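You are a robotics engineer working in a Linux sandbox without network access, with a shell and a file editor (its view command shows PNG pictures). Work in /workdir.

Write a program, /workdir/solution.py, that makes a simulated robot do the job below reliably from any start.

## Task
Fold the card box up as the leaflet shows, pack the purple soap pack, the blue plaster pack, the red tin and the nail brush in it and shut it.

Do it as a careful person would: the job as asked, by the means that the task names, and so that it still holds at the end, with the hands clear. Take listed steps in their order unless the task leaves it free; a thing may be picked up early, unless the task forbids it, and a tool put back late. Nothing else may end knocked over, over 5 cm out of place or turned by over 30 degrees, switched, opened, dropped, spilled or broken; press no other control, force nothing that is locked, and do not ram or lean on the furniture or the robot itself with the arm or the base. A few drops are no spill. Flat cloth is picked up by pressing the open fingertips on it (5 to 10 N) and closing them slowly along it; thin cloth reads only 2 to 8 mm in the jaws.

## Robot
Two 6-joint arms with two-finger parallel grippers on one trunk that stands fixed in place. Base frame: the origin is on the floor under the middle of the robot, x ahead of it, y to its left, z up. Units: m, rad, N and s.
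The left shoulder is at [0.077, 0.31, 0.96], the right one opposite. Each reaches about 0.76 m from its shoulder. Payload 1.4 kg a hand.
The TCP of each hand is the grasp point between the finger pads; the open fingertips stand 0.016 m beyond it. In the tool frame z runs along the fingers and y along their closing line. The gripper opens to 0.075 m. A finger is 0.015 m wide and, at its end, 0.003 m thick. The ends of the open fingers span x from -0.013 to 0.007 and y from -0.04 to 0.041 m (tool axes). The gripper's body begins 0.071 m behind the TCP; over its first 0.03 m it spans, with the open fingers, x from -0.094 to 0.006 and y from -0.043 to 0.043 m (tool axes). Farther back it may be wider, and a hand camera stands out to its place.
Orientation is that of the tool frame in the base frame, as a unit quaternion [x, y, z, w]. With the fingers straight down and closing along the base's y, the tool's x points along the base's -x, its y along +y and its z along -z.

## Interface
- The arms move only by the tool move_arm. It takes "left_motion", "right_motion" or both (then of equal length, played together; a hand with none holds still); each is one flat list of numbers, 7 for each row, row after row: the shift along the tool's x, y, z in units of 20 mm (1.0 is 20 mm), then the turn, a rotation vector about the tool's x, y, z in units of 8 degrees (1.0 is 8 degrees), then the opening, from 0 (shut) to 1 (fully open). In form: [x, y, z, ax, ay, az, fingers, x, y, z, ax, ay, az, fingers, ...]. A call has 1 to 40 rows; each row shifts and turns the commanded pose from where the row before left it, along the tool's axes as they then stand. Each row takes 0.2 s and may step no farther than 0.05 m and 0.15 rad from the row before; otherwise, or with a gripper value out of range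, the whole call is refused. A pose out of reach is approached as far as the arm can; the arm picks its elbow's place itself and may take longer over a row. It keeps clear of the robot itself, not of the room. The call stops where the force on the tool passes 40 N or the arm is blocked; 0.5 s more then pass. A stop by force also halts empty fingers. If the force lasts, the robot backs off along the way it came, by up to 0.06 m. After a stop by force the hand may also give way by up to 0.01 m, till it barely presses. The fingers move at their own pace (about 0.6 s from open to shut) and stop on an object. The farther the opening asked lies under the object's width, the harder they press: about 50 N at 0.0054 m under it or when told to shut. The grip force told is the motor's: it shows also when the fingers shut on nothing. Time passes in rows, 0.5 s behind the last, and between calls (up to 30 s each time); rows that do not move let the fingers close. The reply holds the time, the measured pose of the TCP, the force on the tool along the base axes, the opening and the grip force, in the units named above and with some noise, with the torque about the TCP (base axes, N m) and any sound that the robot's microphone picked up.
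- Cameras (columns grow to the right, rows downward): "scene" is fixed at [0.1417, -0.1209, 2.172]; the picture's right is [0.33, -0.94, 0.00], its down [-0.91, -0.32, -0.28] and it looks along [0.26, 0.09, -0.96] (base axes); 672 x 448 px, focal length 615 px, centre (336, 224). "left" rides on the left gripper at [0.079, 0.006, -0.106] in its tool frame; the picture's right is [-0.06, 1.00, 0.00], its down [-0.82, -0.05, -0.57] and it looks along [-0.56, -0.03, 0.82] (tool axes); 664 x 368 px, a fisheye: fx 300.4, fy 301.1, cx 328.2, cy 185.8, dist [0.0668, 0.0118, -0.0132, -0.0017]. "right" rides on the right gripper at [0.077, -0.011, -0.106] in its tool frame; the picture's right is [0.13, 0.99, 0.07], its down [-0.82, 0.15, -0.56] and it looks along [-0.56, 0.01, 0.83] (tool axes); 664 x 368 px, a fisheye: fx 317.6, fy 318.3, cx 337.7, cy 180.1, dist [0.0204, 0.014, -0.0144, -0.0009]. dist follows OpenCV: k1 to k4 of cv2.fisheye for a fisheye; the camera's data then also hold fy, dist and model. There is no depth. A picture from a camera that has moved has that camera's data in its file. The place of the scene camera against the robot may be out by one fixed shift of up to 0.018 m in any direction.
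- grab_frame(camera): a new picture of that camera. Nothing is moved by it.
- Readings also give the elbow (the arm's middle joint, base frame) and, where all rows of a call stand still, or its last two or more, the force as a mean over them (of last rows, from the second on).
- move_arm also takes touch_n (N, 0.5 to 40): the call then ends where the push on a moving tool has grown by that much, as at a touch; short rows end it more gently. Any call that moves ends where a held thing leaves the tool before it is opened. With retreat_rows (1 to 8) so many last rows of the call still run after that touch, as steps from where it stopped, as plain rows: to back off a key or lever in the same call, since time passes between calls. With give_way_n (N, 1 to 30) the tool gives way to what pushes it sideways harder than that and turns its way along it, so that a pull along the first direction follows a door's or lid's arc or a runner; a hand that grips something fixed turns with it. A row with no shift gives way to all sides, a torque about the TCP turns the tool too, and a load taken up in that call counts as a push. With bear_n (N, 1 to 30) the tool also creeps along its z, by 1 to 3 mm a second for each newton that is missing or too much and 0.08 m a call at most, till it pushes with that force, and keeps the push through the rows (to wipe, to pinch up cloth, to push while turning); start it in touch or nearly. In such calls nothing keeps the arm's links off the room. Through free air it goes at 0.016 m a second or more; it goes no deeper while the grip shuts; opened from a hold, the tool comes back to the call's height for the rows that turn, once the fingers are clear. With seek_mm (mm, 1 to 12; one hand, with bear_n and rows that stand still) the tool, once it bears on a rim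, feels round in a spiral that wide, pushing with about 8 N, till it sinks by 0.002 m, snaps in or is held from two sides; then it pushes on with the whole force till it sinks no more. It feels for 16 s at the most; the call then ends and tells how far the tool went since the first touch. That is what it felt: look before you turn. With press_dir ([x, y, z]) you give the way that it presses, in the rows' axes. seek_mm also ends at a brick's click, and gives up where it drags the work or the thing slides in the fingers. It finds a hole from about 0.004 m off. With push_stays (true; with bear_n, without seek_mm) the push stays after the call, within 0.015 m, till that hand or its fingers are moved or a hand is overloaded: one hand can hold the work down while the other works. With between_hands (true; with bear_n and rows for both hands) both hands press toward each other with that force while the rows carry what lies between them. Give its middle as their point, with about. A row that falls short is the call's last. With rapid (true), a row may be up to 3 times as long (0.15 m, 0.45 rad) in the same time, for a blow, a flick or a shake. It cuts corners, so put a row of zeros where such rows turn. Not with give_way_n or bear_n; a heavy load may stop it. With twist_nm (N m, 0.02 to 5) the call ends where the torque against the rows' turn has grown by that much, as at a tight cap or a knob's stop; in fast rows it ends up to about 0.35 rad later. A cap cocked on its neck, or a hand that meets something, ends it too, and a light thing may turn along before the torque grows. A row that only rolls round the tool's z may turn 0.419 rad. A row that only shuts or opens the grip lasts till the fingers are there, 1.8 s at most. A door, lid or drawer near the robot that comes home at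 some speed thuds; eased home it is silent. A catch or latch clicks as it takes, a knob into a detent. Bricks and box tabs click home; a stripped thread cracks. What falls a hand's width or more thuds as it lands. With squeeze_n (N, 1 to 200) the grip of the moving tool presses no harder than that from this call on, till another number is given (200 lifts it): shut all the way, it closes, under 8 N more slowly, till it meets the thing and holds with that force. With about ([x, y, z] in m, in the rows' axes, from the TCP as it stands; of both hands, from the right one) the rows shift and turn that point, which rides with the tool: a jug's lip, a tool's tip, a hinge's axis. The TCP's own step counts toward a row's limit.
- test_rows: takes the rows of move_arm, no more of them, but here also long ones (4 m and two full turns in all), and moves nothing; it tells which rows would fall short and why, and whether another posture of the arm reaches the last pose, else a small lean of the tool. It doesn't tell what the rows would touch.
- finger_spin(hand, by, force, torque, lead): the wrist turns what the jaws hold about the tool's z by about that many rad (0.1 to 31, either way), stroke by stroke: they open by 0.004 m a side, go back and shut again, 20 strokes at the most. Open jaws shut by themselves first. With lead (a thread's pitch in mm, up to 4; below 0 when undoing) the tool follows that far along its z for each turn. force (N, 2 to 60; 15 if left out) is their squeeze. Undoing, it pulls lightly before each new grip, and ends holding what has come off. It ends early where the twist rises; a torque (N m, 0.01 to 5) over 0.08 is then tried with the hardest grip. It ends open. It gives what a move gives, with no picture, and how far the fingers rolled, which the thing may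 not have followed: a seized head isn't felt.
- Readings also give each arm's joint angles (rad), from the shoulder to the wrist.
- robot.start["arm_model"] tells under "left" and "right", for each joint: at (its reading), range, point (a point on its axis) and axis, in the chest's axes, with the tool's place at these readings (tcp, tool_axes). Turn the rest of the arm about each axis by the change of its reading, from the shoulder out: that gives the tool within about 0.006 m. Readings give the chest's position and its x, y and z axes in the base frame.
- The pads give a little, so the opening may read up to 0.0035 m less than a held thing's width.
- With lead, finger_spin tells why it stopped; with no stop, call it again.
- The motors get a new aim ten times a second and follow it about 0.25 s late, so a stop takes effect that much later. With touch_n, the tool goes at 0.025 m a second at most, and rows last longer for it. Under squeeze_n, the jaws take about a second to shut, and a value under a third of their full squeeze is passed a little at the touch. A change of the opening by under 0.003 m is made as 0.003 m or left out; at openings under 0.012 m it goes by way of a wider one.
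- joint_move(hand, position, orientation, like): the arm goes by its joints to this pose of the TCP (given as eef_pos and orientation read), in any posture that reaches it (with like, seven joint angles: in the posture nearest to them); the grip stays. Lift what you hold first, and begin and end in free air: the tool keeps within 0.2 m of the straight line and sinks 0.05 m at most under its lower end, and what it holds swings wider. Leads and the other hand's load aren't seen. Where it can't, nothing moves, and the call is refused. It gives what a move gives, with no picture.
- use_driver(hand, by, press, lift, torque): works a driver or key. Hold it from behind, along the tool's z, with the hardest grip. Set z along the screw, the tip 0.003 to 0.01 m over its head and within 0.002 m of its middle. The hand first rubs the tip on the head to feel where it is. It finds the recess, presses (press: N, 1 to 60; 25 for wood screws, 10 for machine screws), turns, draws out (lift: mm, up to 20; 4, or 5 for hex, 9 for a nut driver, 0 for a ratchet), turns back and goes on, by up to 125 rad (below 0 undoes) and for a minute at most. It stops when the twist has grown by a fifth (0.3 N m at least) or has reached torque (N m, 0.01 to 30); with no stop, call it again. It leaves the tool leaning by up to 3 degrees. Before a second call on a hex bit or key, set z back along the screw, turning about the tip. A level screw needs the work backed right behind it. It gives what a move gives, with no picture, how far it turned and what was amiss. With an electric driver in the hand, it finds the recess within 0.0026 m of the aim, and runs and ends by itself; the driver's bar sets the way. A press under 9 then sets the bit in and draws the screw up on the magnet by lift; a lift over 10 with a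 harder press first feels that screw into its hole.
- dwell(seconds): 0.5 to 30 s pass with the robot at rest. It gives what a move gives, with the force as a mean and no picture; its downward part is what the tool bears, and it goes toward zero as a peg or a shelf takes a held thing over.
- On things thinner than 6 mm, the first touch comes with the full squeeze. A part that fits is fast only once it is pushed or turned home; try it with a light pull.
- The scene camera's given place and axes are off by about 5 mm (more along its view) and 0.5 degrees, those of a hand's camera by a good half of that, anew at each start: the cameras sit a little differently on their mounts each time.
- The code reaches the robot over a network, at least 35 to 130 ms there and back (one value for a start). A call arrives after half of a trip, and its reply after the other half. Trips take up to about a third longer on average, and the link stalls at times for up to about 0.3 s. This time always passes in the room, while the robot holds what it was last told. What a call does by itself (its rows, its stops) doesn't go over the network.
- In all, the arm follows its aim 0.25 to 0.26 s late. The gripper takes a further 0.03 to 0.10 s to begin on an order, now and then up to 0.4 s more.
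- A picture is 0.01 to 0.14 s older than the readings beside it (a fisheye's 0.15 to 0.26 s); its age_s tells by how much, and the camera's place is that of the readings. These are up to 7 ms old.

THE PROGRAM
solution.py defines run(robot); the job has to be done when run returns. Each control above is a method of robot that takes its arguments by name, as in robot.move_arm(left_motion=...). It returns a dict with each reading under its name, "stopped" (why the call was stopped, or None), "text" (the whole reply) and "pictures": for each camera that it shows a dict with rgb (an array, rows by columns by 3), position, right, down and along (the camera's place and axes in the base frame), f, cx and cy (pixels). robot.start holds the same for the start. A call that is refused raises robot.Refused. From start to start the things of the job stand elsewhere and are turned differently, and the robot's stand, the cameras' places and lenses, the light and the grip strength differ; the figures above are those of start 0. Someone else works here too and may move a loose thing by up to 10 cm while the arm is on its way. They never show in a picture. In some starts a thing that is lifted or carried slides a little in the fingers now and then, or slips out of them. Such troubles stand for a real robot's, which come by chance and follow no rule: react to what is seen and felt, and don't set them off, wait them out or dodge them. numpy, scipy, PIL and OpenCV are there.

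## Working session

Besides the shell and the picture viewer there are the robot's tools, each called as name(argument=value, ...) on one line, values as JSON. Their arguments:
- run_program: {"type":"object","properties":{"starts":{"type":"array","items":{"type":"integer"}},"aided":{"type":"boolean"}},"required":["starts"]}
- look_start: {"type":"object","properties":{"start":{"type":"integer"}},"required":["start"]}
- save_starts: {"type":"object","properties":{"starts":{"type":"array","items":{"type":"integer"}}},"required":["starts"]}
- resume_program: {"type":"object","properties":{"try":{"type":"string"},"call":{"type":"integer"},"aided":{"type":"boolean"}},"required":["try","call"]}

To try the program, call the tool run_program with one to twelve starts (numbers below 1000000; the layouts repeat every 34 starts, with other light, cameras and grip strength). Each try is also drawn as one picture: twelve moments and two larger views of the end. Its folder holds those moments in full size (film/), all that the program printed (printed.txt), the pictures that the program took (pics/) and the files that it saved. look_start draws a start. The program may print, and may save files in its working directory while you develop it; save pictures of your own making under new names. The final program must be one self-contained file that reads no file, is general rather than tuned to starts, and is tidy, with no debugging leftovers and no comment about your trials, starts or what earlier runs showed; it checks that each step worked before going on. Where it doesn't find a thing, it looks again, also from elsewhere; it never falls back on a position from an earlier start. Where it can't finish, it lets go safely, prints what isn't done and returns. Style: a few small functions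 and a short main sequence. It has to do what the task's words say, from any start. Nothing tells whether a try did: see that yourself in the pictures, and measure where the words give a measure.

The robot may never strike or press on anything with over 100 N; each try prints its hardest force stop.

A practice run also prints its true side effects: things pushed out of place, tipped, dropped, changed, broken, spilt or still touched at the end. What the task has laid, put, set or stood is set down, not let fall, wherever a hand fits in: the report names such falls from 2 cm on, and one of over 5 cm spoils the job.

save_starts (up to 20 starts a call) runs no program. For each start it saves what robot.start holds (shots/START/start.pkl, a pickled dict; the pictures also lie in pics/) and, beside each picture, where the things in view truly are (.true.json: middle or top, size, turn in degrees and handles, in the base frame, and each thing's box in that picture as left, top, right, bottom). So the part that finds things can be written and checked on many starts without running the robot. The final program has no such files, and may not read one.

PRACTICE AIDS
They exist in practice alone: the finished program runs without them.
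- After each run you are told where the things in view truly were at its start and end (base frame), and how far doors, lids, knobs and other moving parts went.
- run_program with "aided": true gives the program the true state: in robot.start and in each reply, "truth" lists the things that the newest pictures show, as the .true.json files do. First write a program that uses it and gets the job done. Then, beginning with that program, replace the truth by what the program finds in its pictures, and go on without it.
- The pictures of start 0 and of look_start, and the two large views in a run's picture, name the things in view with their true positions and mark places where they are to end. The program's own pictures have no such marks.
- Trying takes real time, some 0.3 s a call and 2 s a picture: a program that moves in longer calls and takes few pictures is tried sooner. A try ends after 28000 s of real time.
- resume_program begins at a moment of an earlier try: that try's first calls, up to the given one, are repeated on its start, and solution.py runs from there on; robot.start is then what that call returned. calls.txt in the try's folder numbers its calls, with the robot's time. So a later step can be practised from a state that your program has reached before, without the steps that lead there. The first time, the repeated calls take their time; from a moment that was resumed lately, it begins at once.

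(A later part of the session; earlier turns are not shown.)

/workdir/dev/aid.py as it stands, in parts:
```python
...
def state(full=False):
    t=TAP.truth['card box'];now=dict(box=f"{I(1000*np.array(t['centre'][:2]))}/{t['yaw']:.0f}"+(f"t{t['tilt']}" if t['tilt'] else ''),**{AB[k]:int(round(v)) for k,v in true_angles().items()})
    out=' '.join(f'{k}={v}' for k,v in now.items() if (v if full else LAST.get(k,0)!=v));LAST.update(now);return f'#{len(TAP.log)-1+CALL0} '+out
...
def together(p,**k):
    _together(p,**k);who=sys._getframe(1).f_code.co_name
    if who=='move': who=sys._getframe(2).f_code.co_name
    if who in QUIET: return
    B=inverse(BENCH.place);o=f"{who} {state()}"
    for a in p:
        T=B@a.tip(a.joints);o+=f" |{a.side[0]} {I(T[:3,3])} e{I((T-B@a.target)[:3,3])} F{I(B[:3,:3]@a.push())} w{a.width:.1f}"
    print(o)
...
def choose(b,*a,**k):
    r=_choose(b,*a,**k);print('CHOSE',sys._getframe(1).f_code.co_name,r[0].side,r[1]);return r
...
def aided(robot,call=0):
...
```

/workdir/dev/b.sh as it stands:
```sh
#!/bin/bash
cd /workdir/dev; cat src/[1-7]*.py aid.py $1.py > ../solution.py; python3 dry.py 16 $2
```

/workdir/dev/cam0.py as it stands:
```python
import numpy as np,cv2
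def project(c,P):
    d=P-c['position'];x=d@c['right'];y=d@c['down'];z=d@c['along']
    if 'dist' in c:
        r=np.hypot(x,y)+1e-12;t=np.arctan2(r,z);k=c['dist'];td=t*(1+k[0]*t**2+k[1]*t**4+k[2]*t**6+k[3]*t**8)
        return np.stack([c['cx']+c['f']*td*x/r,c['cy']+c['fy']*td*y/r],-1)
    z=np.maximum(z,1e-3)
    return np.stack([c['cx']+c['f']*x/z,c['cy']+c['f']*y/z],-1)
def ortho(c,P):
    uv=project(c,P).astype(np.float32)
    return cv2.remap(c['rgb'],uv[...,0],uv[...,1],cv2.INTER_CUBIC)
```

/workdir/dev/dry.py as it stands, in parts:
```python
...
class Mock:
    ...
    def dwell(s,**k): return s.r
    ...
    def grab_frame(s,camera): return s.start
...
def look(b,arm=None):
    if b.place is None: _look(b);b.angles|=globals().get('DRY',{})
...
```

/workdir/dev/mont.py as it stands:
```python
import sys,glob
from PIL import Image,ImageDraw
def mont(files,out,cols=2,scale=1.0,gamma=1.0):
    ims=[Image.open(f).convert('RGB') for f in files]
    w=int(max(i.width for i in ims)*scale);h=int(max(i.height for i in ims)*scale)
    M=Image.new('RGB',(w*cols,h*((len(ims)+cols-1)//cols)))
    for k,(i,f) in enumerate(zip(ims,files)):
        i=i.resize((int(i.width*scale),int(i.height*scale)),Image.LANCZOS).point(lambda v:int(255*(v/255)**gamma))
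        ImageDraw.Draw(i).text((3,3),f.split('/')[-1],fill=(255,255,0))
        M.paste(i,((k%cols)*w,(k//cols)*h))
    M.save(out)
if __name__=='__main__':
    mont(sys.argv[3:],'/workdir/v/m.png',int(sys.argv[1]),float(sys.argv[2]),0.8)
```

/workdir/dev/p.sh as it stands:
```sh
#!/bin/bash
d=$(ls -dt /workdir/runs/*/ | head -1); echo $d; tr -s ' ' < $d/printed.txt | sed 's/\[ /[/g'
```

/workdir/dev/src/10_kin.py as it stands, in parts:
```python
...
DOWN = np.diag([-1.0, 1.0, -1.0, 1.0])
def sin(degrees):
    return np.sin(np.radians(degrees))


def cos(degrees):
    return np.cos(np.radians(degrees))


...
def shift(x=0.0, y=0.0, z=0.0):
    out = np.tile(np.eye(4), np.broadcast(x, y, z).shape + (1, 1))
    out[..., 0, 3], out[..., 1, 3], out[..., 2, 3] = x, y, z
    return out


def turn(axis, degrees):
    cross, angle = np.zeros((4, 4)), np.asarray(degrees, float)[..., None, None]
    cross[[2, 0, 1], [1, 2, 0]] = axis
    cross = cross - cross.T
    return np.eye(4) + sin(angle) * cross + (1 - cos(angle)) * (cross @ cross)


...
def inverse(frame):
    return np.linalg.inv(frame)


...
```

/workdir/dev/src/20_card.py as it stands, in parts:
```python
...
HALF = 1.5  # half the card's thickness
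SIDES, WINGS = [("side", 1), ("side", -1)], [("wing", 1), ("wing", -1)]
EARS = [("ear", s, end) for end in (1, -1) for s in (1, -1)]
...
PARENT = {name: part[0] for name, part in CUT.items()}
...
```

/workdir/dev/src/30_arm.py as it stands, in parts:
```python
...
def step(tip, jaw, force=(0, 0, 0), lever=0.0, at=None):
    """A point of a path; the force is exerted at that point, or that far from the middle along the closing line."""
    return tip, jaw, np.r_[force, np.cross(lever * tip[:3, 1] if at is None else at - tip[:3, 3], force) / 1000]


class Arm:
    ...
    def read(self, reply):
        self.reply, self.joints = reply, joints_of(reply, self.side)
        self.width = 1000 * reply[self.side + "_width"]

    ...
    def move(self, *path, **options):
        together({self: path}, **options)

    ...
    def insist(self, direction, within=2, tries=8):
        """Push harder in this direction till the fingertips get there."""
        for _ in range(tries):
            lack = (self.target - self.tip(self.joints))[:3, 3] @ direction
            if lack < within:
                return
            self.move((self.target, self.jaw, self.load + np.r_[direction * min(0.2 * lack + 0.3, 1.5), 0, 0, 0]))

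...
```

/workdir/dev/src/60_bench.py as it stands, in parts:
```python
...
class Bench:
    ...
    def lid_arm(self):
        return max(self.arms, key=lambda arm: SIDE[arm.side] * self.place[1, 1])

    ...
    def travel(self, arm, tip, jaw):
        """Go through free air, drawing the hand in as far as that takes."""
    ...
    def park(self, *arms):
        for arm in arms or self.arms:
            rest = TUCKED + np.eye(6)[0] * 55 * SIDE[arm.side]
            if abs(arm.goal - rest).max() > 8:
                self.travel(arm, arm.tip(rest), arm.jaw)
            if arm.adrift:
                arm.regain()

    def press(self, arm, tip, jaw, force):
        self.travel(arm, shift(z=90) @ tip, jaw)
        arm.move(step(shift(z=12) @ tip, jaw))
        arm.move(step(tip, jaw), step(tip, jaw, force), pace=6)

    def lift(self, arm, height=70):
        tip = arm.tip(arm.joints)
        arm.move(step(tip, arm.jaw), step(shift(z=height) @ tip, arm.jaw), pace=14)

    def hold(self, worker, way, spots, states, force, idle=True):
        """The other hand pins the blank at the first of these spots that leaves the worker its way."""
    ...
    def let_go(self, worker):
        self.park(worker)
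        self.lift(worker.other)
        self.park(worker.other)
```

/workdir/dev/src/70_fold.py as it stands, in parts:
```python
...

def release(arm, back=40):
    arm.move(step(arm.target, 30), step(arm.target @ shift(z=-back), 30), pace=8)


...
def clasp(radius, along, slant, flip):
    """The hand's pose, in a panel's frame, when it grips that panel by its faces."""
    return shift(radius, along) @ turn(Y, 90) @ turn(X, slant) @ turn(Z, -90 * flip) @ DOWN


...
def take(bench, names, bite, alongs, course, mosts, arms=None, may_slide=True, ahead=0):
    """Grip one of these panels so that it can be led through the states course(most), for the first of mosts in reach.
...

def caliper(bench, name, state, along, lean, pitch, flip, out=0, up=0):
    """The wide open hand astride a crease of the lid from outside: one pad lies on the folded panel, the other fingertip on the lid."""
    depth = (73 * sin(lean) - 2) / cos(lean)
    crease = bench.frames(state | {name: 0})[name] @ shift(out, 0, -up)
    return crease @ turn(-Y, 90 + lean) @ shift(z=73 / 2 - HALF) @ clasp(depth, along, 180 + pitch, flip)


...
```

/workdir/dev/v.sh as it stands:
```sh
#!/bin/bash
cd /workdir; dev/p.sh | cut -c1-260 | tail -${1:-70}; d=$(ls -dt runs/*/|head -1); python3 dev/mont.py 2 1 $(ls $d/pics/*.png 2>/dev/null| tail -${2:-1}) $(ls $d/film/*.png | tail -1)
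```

resume_program(try="065_start16", call=419, aided=true)

```text
start 16: the program ran to its end; ended at 1750 s after 121 calls; force stops 0; side effects: none; picture: runs/066_start16/film.png
truly, at the start (base frame, m): card box middle [0.412, -0.129, 0.742], turned 1.0 degrees; purple soap pack middle [0.484, 0.269, 0.752], turned 66.0 degrees; card box inside top [0.412, -0.127, 0.744], turned 1.0 degrees; blue plaster pack middle [0.373, -0.433, 0.75], turned -16.0 degrees; red tin middle [0.596, 0.329, 0.75], turned -70.0 degrees; nail brush middle [0.553, -0.408, 0.752], turned 9.0 degrees; card box lid flap middle [0.408, 0.178, 0.742], turned to 0.0 degrees (shut 90.0, open 0.0); card box inner wall middle [0.414, -0.294, 0.742], turned to -0.0 degrees (shut 90.0, open 0.0); card box left front ear middle [0.291, -0.238, 0.742], turned to -0.0 degrees (shut 90.0, open 0.0); card box wall top middle [0.414, -0.265, 0.742], turned to -0.0 degrees (shut 90.0, open 0.0); card box left lid wing middle [0.297, 0.082, 0.742], turned to 0.0 degrees (shut 90.0, open 0.0); card box front wall middle [0.413, -0.236, 0.742], turned to -0.0 degrees (shut 90.0, open 0.0); card box lid middle [0.409, 0.08, 0.742], turned to 0.0 degrees (shut 90.0, open 0.0)
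truly, at the end (base frame, m): card box middle [0.41, -0.041, 0.742], turned 7.0 degrees; purple soap pack middle [0.367, -0.065, 0.755], turned -82.0 degrees; card box inside top [0.41, -0.039, 0.744], turned 7.0 degrees; blue plaster pack middle [0.449, -0.066, 0.753], turned 7.0 degrees; red tin middle [0.453, 0.001, 0.753], turned -54.0 degrees; nail brush middle [0.374, -0.003, 0.755], turned 8.0 degrees
truly, parts that move: card box lid flap turns from 90 (shut) to 0 (open) degrees: 0 at the start, 0 to 92.4 on the way, 66.2 at the end; card box inner wall turns from 90 (shut) to 0 (open) degrees: -0 at the start, -0 to 102.5 on the way, 102.1 at the end; card box left front ear turns from 90 (shut) to 0 (open) degrees: -0 at the start, -0 to 90 on the way, 89.6 at the end; card box wall top turns from 90 (shut) to 0 (open) degrees: -0 at the start, -0 to 78.1 on the way, 76.9 at the end; card box left lid wing turns from 90 (shut) to 0 (open) degrees: 0 at the start, 0 to 162.1 on the way, 97 at the end; card box front wall turns from 90 (shut) to 0 (open) degrees: -0 at the start, -0 to 90.5 on the way, 89.6 at the end; card box lid turns from 90 (shut) to 0 (open) degrees: 0 at the start, 0 to 73.6 on the way, 38 at the end; card box left back ear turns from 90 (shut) to 0 (open) degrees: 85 at the start, 84.7 to 99.6 on the way, 87.1 at the end
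```

```bash
cd /workdir; dev/v.sh 90 5 | grep -v -e '^set_down' -e CHOSE
```

```text
/workdir/runs/066_start16/
take #424 box=468,-113/11 fw=90 wt=78 iw=101 bw=14 l=1 lf=66 rs=89 rlw=101 rbe=78 rfe=89 ls=91 llw=97 lbe=85 lfe=90 |r -98,30,21 e-2,0,0 F0,0,0 w36.3
lead #426 box=404,-37/9 |r -146,122,21 e0,-4,0 F-1,1,2 w2.2
release #427 |r -97,28,73 e-1,-3,-4 F0,1,4 w30.1
== brush 88,-391,-2
== tin 248,330,-2
== plasters -94,-386,-2
== soap 139,316,-2
== #492 box=404,-37/9 fw=90 wt=78 iw=101 bw=14 l=2 lf=66 rs=89 rlw=101 rbe=76 rfe=89 ls=91 llw=97 lbe=85 lfe=90
take #494 |r -3,-82,15 e-3,-1,-2 F0,0,1 w36.0
lead #496 box=404,-39/9 iw=102 |r -3,-83,14 e-3,-1,-3 F-1,-2,-1 w8.7
swing_lid #498 lf=65 |l -3,307,35 e-3,1,-1 F0,0,0 w0.0
swing_lid #499 l=3 |l -1,264,43 e-1,2,-2 F0,-1,0 w0.0
swing_lid #500 box=404,-40/9 l=45 rs=88 |l -1,178,125 e-1,4,-7 F0,-1,1 w0.0
swing_lid #501 bw=26 l=74 ls=90 |l -1,112,116 e-1,2,-1 F0,-3,-1 w0.0
swing_lid #502 box=405,-40/9 bw=55 l=65 lbe=96 |l -1,74,105 e-1,3,6 F1,-6,-3 w0.0
swing_lid #503 box=405,-42/9 bw=64 l=60 rbe=99 |l 1,69,98 e1,-1,13 F1,-5,-5 w30.7
swing_lid #505 box=406,-42/9 bw=66 l=33 rs=89 rbe=101 lbe=86 |l 0,263,44 e0,1,-1 F0,0,0 w0.0
release #506 box=406,-43/9 wt=77 |r -29,-81,67 e1,-2,-2 F-2,0,3 w30.1
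swing_lid #508 |r -1,-90,22 e-1,-4,-3 F0,2,-1 w0.0
swing_lid #509 l=35 |l 0,175,130 e0,1,-2 F0,-1,-1 w0.0 |r -1,-90,22 e-1,-4,-3 F-1,2,-1 w0.0
swing_lid #510 box=405,-42/9 bw=47 l=46 rbe=86 |l 0,110,118 e0,0,0 F0,-1,0 w0.0 |r 0,-90,22 e0,-4,-3 F-1,2,0 w0.0
swing_lid #511 bw=61 l=60 lbe=88 |l -1,70,102 e-1,-1,2 F0,-3,-2 w0.0 |r 0,-90,22 e0,-4,-3 F-1,2,-1 w0.0
swing_lid #512 box=406,-42/9 bw=66 l=59 rbe=95 lbe=91 |l 0,68,95 e0,-2,11 F1,-4,-4 w30.4 |r 0,-89,22 e0,-3,-3 F-1,2,0 w0.0
swing_lid #513 box=410,-50/8 bw=68 l=58 rbe=104 lbe=100 |l 3,63,84 e3,3,17 F1,-10,-10 w54.6 |r 0,-97,17 e0,-11,-8 F0,4,0 w0.0
swing_lid #514 box=410,-49/8 bw=90 l=71 rbe=90 lbe=90 |l 3,40,84 e3,-15,32 F2,-3,-8 w71.9 |r 0,-97,17 e0,-11,-8 F0,3,0 w0.0
swing_lid #515 |l 3,41,84 e3,-14,32 F2,-2,-9 w71.9
swing_lid #516 l=69 lf=63 |r -1,-108,68 e-1,-2,-7 F0,-1,2 w0.0
== #516 box=410,-49/8 fw=90 wt=77 iw=102 bw=90 l=69 lf=63 rs=89 rlw=101 rbe=90 rfe=89 ls=90 llw=97 lbe=90 lfe=90
tuck_flap #518 box=411,-50/8 l=71 lf=65 |r 0,-37,139 e0,2,-2 F0,0,0 w73.2 |l -2,52,85 e5,-14,33 F1,-2,-8 w71.9
tuck_flap #520 |r -3,-55,101 e-3,1,-5 F0,0,-1 w73.2 |l -1,52,85 e5,-14,33 F1,-2,-8 w71.9
tuck_flap #522 l=73 lf=92 |r -3,-27,84 e-3,-1,-3 F0,5,1 w73.5 |l -2,50,86 e4,-16,34 F1,-6,-6 w72.2
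tuck_flap #524 lf=91 |r -1,-31,79 e-1,-1,7 F1,5,-3 w73.5 |l -2,50,86 e5,-16,34 F1,-6,-6 w72.2
tuck_flap #526 l=72 lf=92 |r 0,-34,74 e0,-2,16 F1,6,-4 w73.5 |l -2,50,86 e5,-16,34 F1,-6,-6 w72.2
tuck_flap #528 l=73 lf=91 |r 2,-42,71 e2,10,10 F1,-1,-3 w73.5 |l -1,52,85 e5,-14,33 F1,-2,-8 w71.9
tuck_flap #530 lf=66 |r -3,-47,97 e-3,4,-4 F0,-1,3 w73.2 |l -1,52,85 e5,-14,33 F1,-2,-8 w71.9
tuck_flap #537 box=410,-40/7 bw=46 l=38 rbe=86 lbe=87 |r -8,-54,32 e-8,-4,-21 F0,0,1 w2.2
== #539 box=410,-41/7 fw=90 wt=77 iw=102 bw=46 l=38 lf=66 rs=89 rlw=101 rbe=86 rfe=89 ls=90 llw=97 lbe=87 lfe=90
END #540 box=410,-41/7 fw=90 wt=77 iw=102 bw=46 l=38 lf=66 rs=89 rlw=101 rbe=86 rfe=89 ls=90 llw=97 lbe=87 lfe=90
 
```

View /workdir/v/m.png

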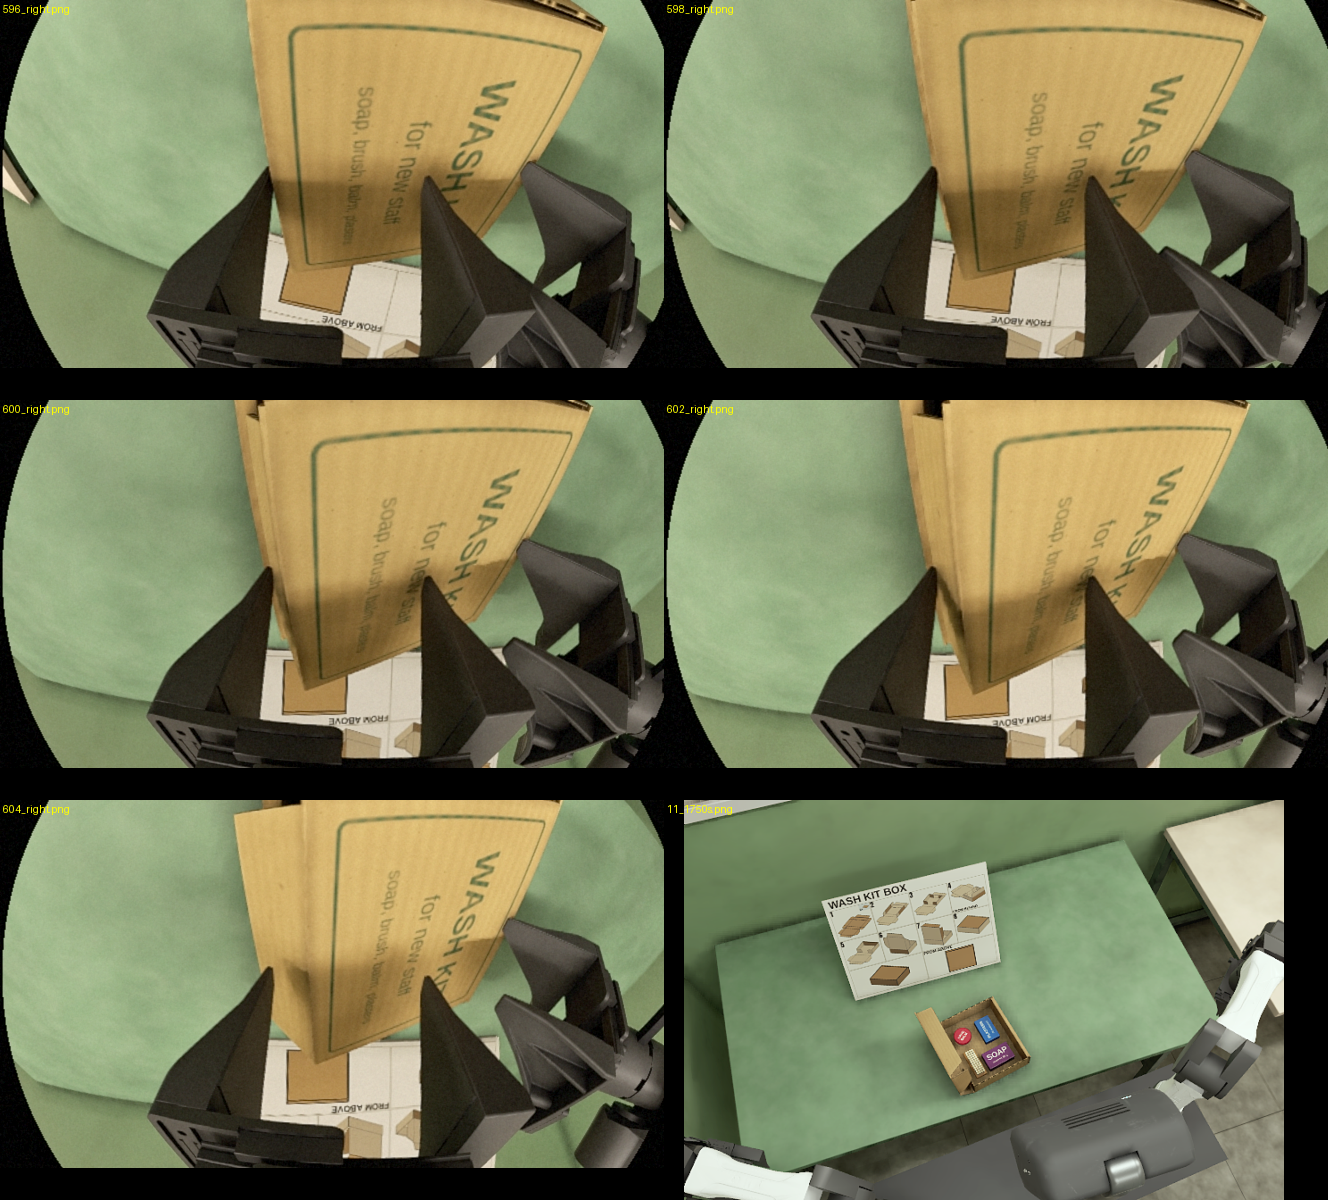

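```bash
cd /workdir/dev
python3 - <<'E'
s=open('src/70_fold.py').read()
a=s.index('def caliper(')
s=s[:a]
open('src/70_fold.py','w').write(s.rstrip()+'\n')
open('src/78_shut.py','w').write('''

# ---------------------------------------------------------------- shutting


def swing_lid(bench, first=True):
    """One hand braces the front wall. The other, wide open, pushes the back wall up with one finger and tips the lid over with the other."""
    arm, frames = bench.lid_arm(), bench.frames()
    lid = np.linspace(frames["lid"][:3, 3], frames["flap"][:3, 3])
    low = lid[-1, 2] < 125
    start = lid[-1, 1] - 30 if low else lid[lid[:, 2] < 125, 1].max() + 30
    states = [{"back": 90, "lid": angle} for angle in (30, 45, 58)]

    def plough(lean, slant, flip):
        course = [(84, 35, lean, 73), (84, 35, 54, 73), (84, 35, 42, 73), (start + 25, 35, lean, 73)]
        course += [(start + back * low, z, lean, 73 * (not low)) for back, z in ((0, 35), (55, 35), (55, 100))]
        return [(shift(0, y, z) @ turn(Z, 90) @ turn(Y, tilt) @ turn(X, slant) @ shift(-jaw / 2) @ turn(Z, -90 * flip) @ DOWN, jaw)
                for y, z, tilt, jaw in course]

    def brace(lean, slant, heading):
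        tip = shift(0, -86, 25) @ turn(Z, -90) @ turn(Y, lean) @ turn(X, slant) @ turn(Z, heading) @ DOWN
        return [tip] * len(states) + [shift(0, -20, up) @ tip for up in (0, 50)]

    _, option = bench.choose(product((62, 70), range(-40, 41, 20), (1, -1)), lambda *o: [tip for tip, _ in plough(*o)], states,
                             lambda lean, slant, flip: abs(slant) / 10 - lean / 3, [arm], fingers=False)
    stroke = plough(*option)
    _, option = bench.choose(product((35, 50), (-20, 0, 20), range(-180, 180, 30)), brace, states, lambda lean, slant, heading: abs(slant) / 10,
                             [arm.other], False, fingers=False)
    *_, stop, before, over = brace(*option)
    if first:
        _, _, lead, _ = take(bench, ["front"], 34, (0,), lambda _: states[:1], [0], [arm.other], False)
        lead(({}, 5, 0 * X))
    bench.travel(arm, bench.place @ stroke[-1][0], stroke[-1][1])
    bench.look(arm)
    back = bench.place[:3, 1]
    pushes = [step(bench.place @ tip, jaw, -3.5 * back) for tip, jaw in stroke[:3]]
    approach = [step(bench.place @ tip, jaw) for tip, jaw in stroke[:2:-1]]
    arm.move(*approach, pace=12)
    if first:
        arm.move(pushes[0], pace=8)
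        bench.robot.dwell(seconds=20)
        arm.move(approach[-1], pace=12)
        release(arm.other, 60)
    bench.travel(arm.other, bench.place @ over, 0)
    arm.other.move(step(bench.place @ before, 0), step(bench.place @ stop, 0), pace=10)
    for push in pushes:
        together({arm: [push], arm.other: [step(bench.place @ stop, 0, 3 * back)]}, pace=6)
    bench.angles |= states[-1]
    together({arm: [step(arm.target, 73, -2 * Z)], arm.other: [step(bench.place @ stop, 0)]}, pace=6)
    arm.other.move(step(bench.place @ before, 0), step(bench.place @ over, 0), pace=10)


def tuck_flap(bench):
    """The free hand rests one fingertip on the lid, presses the flap in with the other and leads it down behind the front wall."""
    backstop, jaw, lean = bench.lid_arm(), 60, 28
    points = [(56, 35, 30), (62, 35, 0), (66, 6, 0), (72, 6, 0), (78, 6, 0), (80, 25, 0), (90, 35, 0), (90, 35, 50)]
    states = [{"lid": lid} for lid, _, _ in points]

    def way(pitch, flip):
        hand = turn(-Y, 90 + lean) @ shift(z=jaw / 2 - HALF) @ clasp((jaw * sin(lean) - 2) / cos(lean), 0, 180 + pitch, flip)
        return [bench.frames({"back": 90, "lid": lid, "flap": 0})["flap"] @ shift(out, 0, -up) @ hand for lid, out, up in points]

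    arm, option = bench.choose(product(range(-30, 31, 15), (1, -1)), way, states, lambda pitch, flip: abs(pitch) / 10,
                               [backstop.other], False, fingers=False)
    bench.travel(arm, bench.place @ way(*option)[0], jaw)
    bench.look(arm)
    back = bench.place[:3, 1]
    for tip, (lid, out, up) in zip(way(*option), points[:-1]):
        squeeze = 4 * (out < 10) * back
        together({arm: [step(bench.place @ tip, jaw, squeeze - (up == 0) * (lid - 58) / 8 * Z)], backstop: [step(backstop.target, 73, -squeeze)]}, pace=6)
        if lid == 66:
            arm.insist(back, 3, 3)
        bench.robot.grab_frame(camera=arm.side)
    arm.move(step(arm.target, jaw, -10 * Z))
    bench.robot.dwell(seconds=30)
    release(backstop, 60, 73)
    bench.let_go(backstop)
''')
s=open('src/70_fold.py').read()
s=s.replace('''def release(arm, back=40):
    arm.move(step(arm.target, 30), step(arm.target @ shift(z=-back), 30), pace=8)''','''def release(arm, back=40, jaw=30):
    arm.move(step(arm.target, jaw), step(arm.target @ shift(z=-back), jaw), pace=8)''')
open('src/70_fold.py','w').write(s)
E
cat > e1.py <<'E'
TRY=('066',540)
DRY=dict.fromkeys(SIDES+EARS+['front','rim','inner'],89)|{'back':46,'lid':38,'flap':66,WINGS[0]:101,WINGS[1]:97}
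def main(robot):
    b=aided(robot,TRY[1])
    swing_lid(b,False);print('==',state(True))
    tuck_flap(b);print('==',state(True))
    robot.dwell(seconds=20)
E
./b.sh e1 v
```

```text
CHOSE swing_lid left (70, 0, 1)
CHOSE swing_lid right (35, 0, 0)
CHOSE tuck_flap right (15, -1)
dry ok 0
```

resume_program(try="066_start16", call=540, aided=true)

```text
start 16: the program ran to its end; ended at 1862 s after 33 calls; force stops 0; side effects: none; picture: runs/067_start16/film.png
truly, at the start (base frame, m): card box middle [0.412, -0.129, 0.742], turned 1.0 degrees; purple soap pack middle [0.484, 0.269, 0.752], turned 66.0 degrees; card box inside top [0.412, -0.127, 0.744], turned 1.0 degrees; blue plaster pack middle [0.373, -0.433, 0.75], turned -16.0 degrees; red tin middle [0.596, 0.329, 0.75], turned -70.0 degrees; nail brush middle [0.553, -0.408, 0.752], turned 9.0 degrees; card box lid flap middle [0.408, 0.178, 0.742], turned to 0.0 degrees (shut 90.0, open 0.0); card box inner wall middle [0.414, -0.294, 0.742], turned to -0.0 degrees (shut 90.0, open 0.0); card box left front ear middle [0.291, -0.238, 0.742], turned to -0.0 degrees (shut 90.0, open 0.0); card box wall top middle [0.414, -0.265, 0.742], turned to -0.0 degrees (shut 90.0, open 0.0); card box left lid wing middle [0.297, 0.082, 0.742], turned to 0.0 degrees (shut 90.0, open 0.0); card box front wall middle [0.413, -0.236, 0.742], turned to -0.0 degrees (shut 90.0, open 0.0); card box lid middle [0.409, 0.08, 0.742], turned to 0.0 degrees (shut 90.0, open 0.0)
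truly, at the end (base frame, m): card box middle [0.41, -0.043, 0.742], turned 7.0 degrees; purple soap pack middle [0.367, -0.067, 0.755], turned -83.0 degrees; red tin middle [0.454, -0.002, 0.753], turned -55.0 degrees
truly, parts that move: card box lid flap turns from 90 (shut) to 0 (open) degrees: 0 at the start, 0 to 108.8 on the way, 92.4 at the end; card box inner wall turns from 90 (shut) to 0 (open) degrees: -0 at the start, -0 to 102.5 on the way, 89.4 at the end; card box left front ear turns from 90 (shut) to 0 (open) degrees: -0 at the start, -0 to 89.6 on the way, 89.6 at the end; card box wall top turns from 90 (shut) to 0 (open) degrees: -0 at the start, -0 to 89.8 on the way, 89.8 at the end; card box left lid wing turns from 90 (shut) to 0 (open) degrees: 0 at the start, 0 to 97.4 on the way, 97 at the end; card box front wall turns from 90 (shut) to 0 (open) degrees: -0 at the start, -0 to 89.6 on the way, 89.4 at the end; card box lid turns from 90 (shut) to 0 (open) degrees: 0 at the start, 0 to 82.8 on the way, 81.5 at the end; card box left side turns from 90 (shut) to 0 (open) degrees: 90.6 at the start, 90.3 to 90.6 on the way, 90.3 at the end
```

```bash
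cd /workdir; dev/v.sh 90 3
```

```text
/workdir/runs/067_start16/
CHOSE swing_lid left (70, 0, 1)
CHOSE swing_lid right (35, 0, 0)
swing_lid #544 box=410,-41/7 fw=89 wt=89 iw=102 bw=46 l=38 lf=66 rs=89 rlw=101 rbe=86 rfe=89 ls=90 llw=97 lbe=87 lfe=89 |l 1,168,68 e1,-1,-1 F-1,1,0 w72.5
swing_lid #546 |r -1,-88,24 e-1,-2,-1 F0,1,0 w0.0
swing_lid #547 bw=86 l=44 rbe=89 lbe=89 |l -2,72,67 e-2,0,-2 F0,-4,1 w72.8 |r -2,-85,24 e-2,1,-1 F0,3,0 w0.0
swing_lid #548 box=411,-41/7 bw=90 rbe=90 lbe=90 |l 4,60,67 e4,-2,2 F-1,-3,-1 w72.8 |r -2,-85,24 e-2,1,-1 F0,3,0 w0.0
swing_lid #549 l=59 |l 4,54,61 e4,-3,1 F-1,-3,-2 w72.8 |r -2,-85,24 e-2,1,-1 F0,3,0 w0.0
swing_lid #550 box=410,-40/7 bw=88 l=64 |l 2,58,57 e2,1,-2 F0,0,-2 w72.8 |r -2,-86,24 e-2,0,-1 F0,0,0 w0.0
swing_lid #551 |r -3,-105,74 e-3,1,-1 F0,0,0 w0.0
== #551 box=410,-40/7 fw=89 wt=89 iw=102 bw=88 l=64 lf=66 rs=89 rlw=101 rbe=90 rfe=89 ls=90 llw=97 lbe=90 lfe=89
CHOSE tuck_flap right (15, -1)
tuck_flap #553 l=65 rbe=89 |r -3,-34,147 e-3,-1,-2 F0,0,2 w60.1 |l 1,58,57 e2,2,-2 F0,-1,0 w72.5
tuck_flap #555 fw=90 wt=77 bw=87 l=66 |r -4,-55,108 e-4,1,-2 F0,0,0 w60.1 |l 1,58,57 e2,1,-2 F0,0,1 w72.5
tuck_flap #557 bw=85 l=71 lf=104 lbe=89 |r -2,-28,90 e-2,6,2 F0,3,-1 w60.5 |l 0,56,58 e2,0,-2 F0,-3,1 w72.8
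tuck_flap #559 box=410,-41/7 bw=86 l=77 lf=109 lfe=90 |r -1,-30,76 e-1,7,0 F0,2,1 w60.5 |l 0,55,58 e1,-1,-2 F0,-3,1 w72.8
tuck_flap #561 bw=87 l=82 |r -2,-33,62 e-2,6,-1 F-1,2,1 w60.5 |l 0,55,58 e1,-1,-2 F0,-3,1 w72.8
tuck_flap #563 box=411,-45/7 lf=93 |r -1,-50,63 e-1,8,1 F0,-2,-1 w59.8 |l -1,56,57 e0,0,-2 F0,1,2 w72.5
tuck_flap #565 lf=96 |r -1,-53,66 e-1,15,28 F3,1,-11 w59.2 |l -1,56,57 e0,0,-2 F0,1,2 w72.5
tuck_flap #567 wt=84 iw=95 lf=97 |r -1,-53,64 e-1,14,26 F3,0,-16 w58.9
release #569 wt=89 iw=90 l=83 lf=98 |l -1,95,102 e0,-1,-2 F0,1,1 w72.5
== #572 box=410,-43/7 fw=89 wt=90 iw=89 bw=87 l=82 lf=92 rs=89 rlw=101 rbe=89 rfe=89 ls=90 llw=97 lbe=89 lfe=90
END #573 box=410,-43/7 fw=89 wt=90 iw=89 bw=87 l=82 lf=92 rs=89 rlw=101 rbe=89 rfe=89 ls=90 llw=97 lbe=89 lfe=90
 
```

View /workdir/v/m.png

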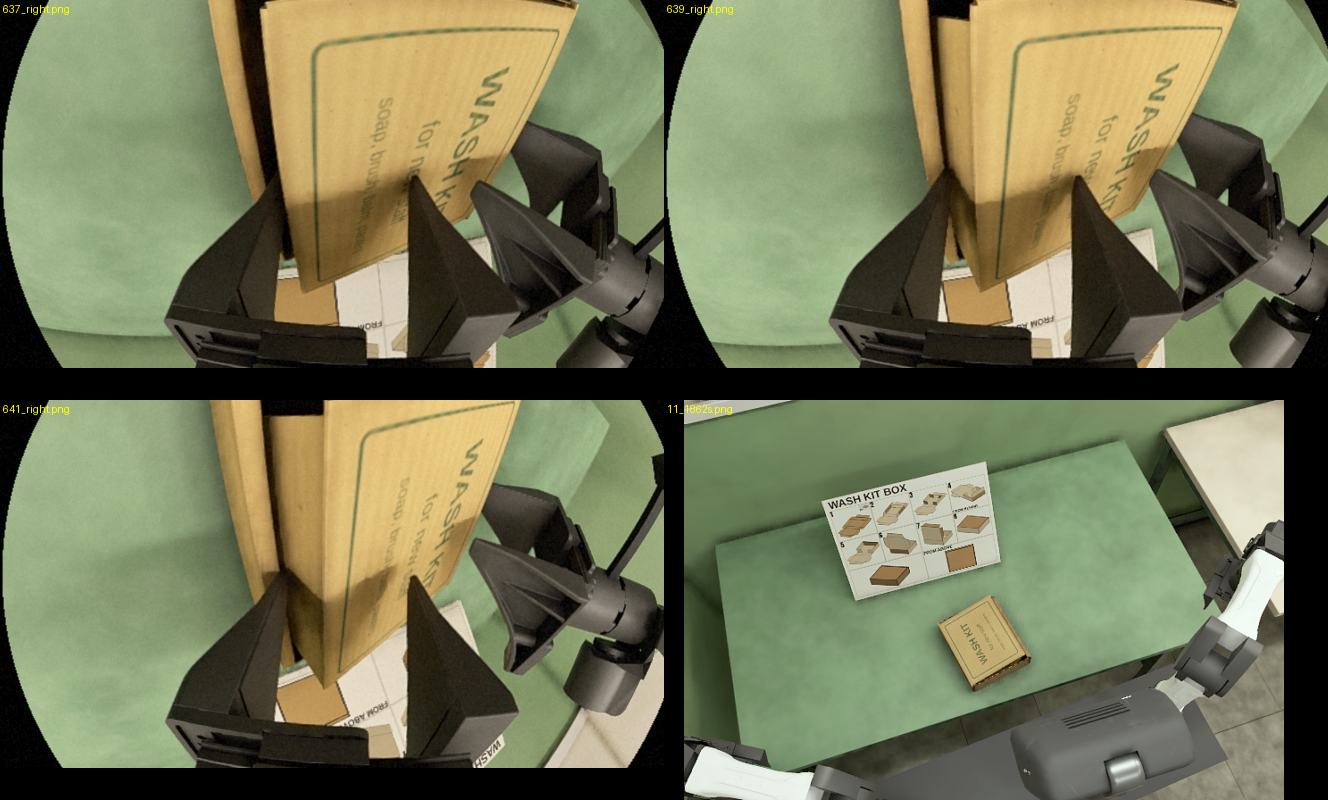

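```bash
cd /workdir/dev
cat > e1.py <<'E'
TRY=('067',573)
DRY=dict.fromkeys(SIDES+EARS+['front','rim','inner'],89)|{'back':87,'lid':82,'flap':92,WINGS[0]:101,WINGS[1]:97}
def main(robot):
    b=aided(robot,TRY[1]);w=b.lid_arm();a=w.other
    b.hold(w,[inverse(b.place)@w.target],[(0,-45,53)],[dict.fromkeys(PARENT,0)],-3*Z)
    for f in (5,8,12): a.move(step(a.target,2,-f*Z))
    robot.dwell(seconds=30)
    b.lift(a);robot.dwell(seconds=1);robot.grab_frame(camera=a.side);print('==',state(True))
    robot.dwell(seconds=30);robot.dwell(seconds=30);robot.grab_frame(camera=a.side);print('==',state(True))
    b.park()
E
./b.sh e1 v
```

```text
CHOSE hold right (0, 5, 0, 0)
dry ok 0
```

resume_program(try="067_start16", call=573, aided=true)

```text
start 16: the program ran to its end; ended at 1974 s after 16 calls; force stops 0; side effects: none; picture: runs/068_start16/film.png
truly, at the start (base frame, m): card box middle [0.412, -0.129, 0.742], turned 1.0 degrees; purple soap pack middle [0.484, 0.269, 0.752], turned 66.0 degrees; card box inside top [0.412, -0.127, 0.744], turned 1.0 degrees; blue plaster pack middle [0.373, -0.433, 0.75], turned -16.0 degrees; red tin middle [0.596, 0.329, 0.75], turned -70.0 degrees; nail brush middle [0.553, -0.408, 0.752], turned 9.0 degrees; card box lid flap middle [0.408, 0.178, 0.742], turned to 0.0 degrees (shut 90.0, open 0.0); card box inner wall middle [0.414, -0.294, 0.742], turned to -0.0 degrees (shut 90.0, open 0.0); card box left front ear middle [0.291, -0.238, 0.742], turned to -0.0 degrees (shut 90.0, open 0.0); card box wall top middle [0.414, -0.265, 0.742], turned to -0.0 degrees (shut 90.0, open 0.0); card box left lid wing middle [0.297, 0.082, 0.742], turned to 0.0 degrees (shut 90.0, open 0.0); card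 box front wall middle [0.413, -0.236, 0.742], turned to -0.0 degrees (shut 90.0, open 0.0); card box lid middle [0.409, 0.08, 0.742], turned to 0.0 degrees (shut 90.0, open 0.0)
truly, at the end (base frame, m): card box middle [0.41, -0.043, 0.742], turned 7.0 degrees
truly, parts that move: card box lid flap turns from 90 (shut) to 0 (open) degrees: 0 at the start, 0 to 108.8 on the way, 85 at the end; card box inner wall turns from 90 (shut) to 0 (open) degrees: -0 at the start, -0 to 102.2 on the way, 89.4 at the end; card box left front ear turns from 90 (shut) to 0 (open) degrees: -0 at the start, -0 to -0 on the way, -0 at the end; card box wall top turns from 90 (shut) to 0 (open) degrees: -0 at the start, -0 to 89.8 on the way, 89.8 at the end; card box left lid wing turns from 90 (shut) to 0 (open) degrees: 0 at the start, 0 to 97 on the way, 97 at the end; card box front wall turns from 90 (shut) to 0 (open) degrees: -0 at the start, -0 to 90.5 on the way, 89.4 at the end; card box lid turns from 90 (shut) to 0 (open) degrees: 0 at the start, 0 to 94.8 on the way, 94.7 at the end; card box back wall turns from 90 (shut) to 0 (open) degrees: 46.4 at the start, 46.4 to 90.5 on the way, 87.7 at the end
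```

```bash
cd /workdir; dev/v.sh 90 1
```

```text
/workdir/runs/068_start16/
CHOSE hold right (0, 5, 0, 0)
main #579 box=410,-43/7 fw=89 wt=90 iw=89 bw=88 l=95 lf=85 rs=90 rlw=101 rbe=89 rfe=89 ls=90 llw=97 lbe=90 lfe=89 |r -5,-45,47 e-5,0,-6 F0,0,-2 w2.5
main #580 |r -5,-45,46 e-5,0,-7 F0,0,-5 w2.5
main #581 |r -5,-45,46 e-5,0,-7 F0,0,-9 w2.5
== #585 box=410,-43/7 fw=89 wt=90 iw=89 bw=88 l=95 lf=85 rs=90 rlw=101 rbe=89 rfe=89 ls=90 llw=97 lbe=90 lfe=89
== #588 box=410,-43/7 fw=89 wt=90 iw=89 bw=88 l=95 lf=85 rs=90 rlw=101 rbe=89 rfe=89 ls=90 llw=97 lbe=90 lfe=89
END #589 box=410,-43/7 fw=89 wt=90 iw=89 bw=88 l=95 lf=85 rs=90 rlw=101 rbe=89 rfe=89 ls=90 llw=97 lbe=90 lfe=89
 
```

View /workdir/v/m.png

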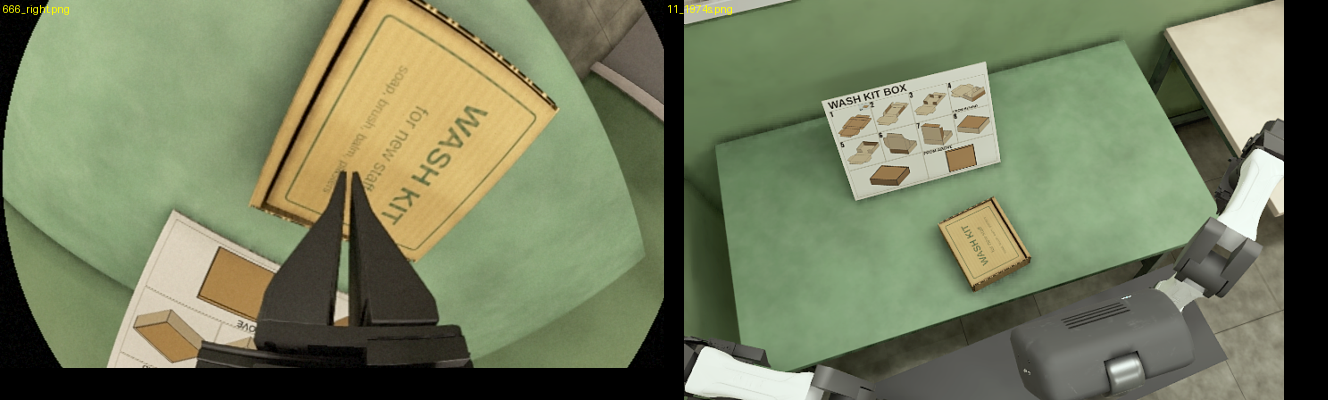

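```bash
cd /workdir
cat > /tmp/c.py <<'E'
import sys;sys.path.insert(0,'/workdir/dev')
from cam0 import *
import pickle,json,glob
from PIL import Image,ImageDraw
im=Image.new('RGB',(1300,800),'white');D=ImageDraw.Draw(im)
col={'card':'orange','table':'green','purple soap pack':'purple','blue plaster pack':'blue','red tin':'red','nail brush':'black'}
S={k:[] for k in col}
for n in range(34):
    s=pickle.load(open(f'shots/{n}/start.pkl','rb'));T={t['name']:t for f in glob.glob(f'shots/{n}/pics/*.true.json') for t in json.load(open(f))['things']}
    def pts(t,P):
        a=np.radians(t['yaw']);R=np.array([[np.cos(a),-np.sin(a),0],[np.sin(a),np.cos(a),0],[0,0,1]]);return np.array(P)@R.T+t['centre']
    g=np.array([(x,y,0) for x in np.linspace(-1,1,9) for y in np.linspace(-1,1,9)])
    Q={'card':pts(T['card box'],g*[.08,.2,0]+[0,.06,0]),'table':np.r_[pts(T['card box'],g*[.08,.01,0]+[0.03,.36,0]),pts(T['card box'],g*[.08,.01,0]+[0.03,-.22,0])]}
    for k in list(col)[2:]:
        if k in T: Q[k]=pts(T[k],(g*.35+[0,0,.5])*T[k]['size'])
    for h,c in s['pictures'].items():
        for k,P in Q.items():
            u=project(c,P).round().astype(int);H,W=c['rgb'].shape[:2];ok=(u[:,0]>30)&(u[:,0]<W-30)&(u[:,1]>0)&(u[:,1]<(H if h=='scene' else 175))
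            if ok.sum()<(20 if k in('card','table') else 81) or (h!='scene' and k not in('card','table')): continue
            m=np.median(c['rgb'][u[ok,1],u[ok,0]],0)+8.;a,b=np.log(m[0]/m[1]),np.log(m[1]/m[2]);S[k].append((a,b,m.max()))
            x,y=450+a*450,350-b*450;D.ellipse([x-3,y-3,x+3,y+3],fill=col[k] if h=='scene' else None,outline=col[k])
for v in np.arange(-1,2,.25): D.line([450+v*450,345,450+v*450,355],fill='gray');D.line([445,350-v*450,455,350-v*450],fill='gray')
D.line([0,350,1300,350],fill='gray');D.line([450,0,450,800],fill='gray');im.save('v/m.png')
np.set_printoptions(precision=2,suppress=True)
for k,v in S.items(): print(k,len(v),np.percentile(v,[0,5,50,95,100],axis=0).T.tolist().__repr__()[:0],*np.percentile(v,[0,5,50,95,100],axis=0).T)
E
python3 /tmp/c.py; python3 - <<'E'
import sys;sys.path.insert(0,'/workdir/dev')
from mont import mont
import glob
mont([f'/workdir/shots/{n}/pics/000_scene.png' for n in range(34)],'/workdir/v/m1.png',6,0.47)
E
```

```text
card 77  [0.07 0.07 0.14 0.23 0.28] [0.2  0.24 0.36 0.46 0.5 ] [149.  167.7 196.  234.8 252. ]
table 89  [-0.38 -0.32 -0.19 -0.01  0.16] [-0.04  0.1   0.26  0.42  0.46] [ 58.   98.  137.  192.4 260. ]
purple soap pack 34  [-0.08 -0.04  0.37  0.6   0.63] [-0.49 -0.42 -0.2   0.03  0.13] [ 32.    43.9  116.   213.55 262.  ]
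blue plaster pack 34  [-0.72 -0.64 -0.47 -0.03  0.08] [-0.72 -0.54 -0.41  0.02  0.11] [ 63.    93.35 169.5  210.05 250.  ]
red tin 34  [-0.    0.02  0.94  1.26  1.36] [-0.14 -0.09  0.11  0.3   0.35] [ 33.   67.6 174.  232.9 263. ]
nail brush 34  [-0.26 -0.02  0.06  0.19  0.23] [0.   0.1  0.2  0.43 0.72] [ 24.    61.35 179.   241.75 254.  ]
```

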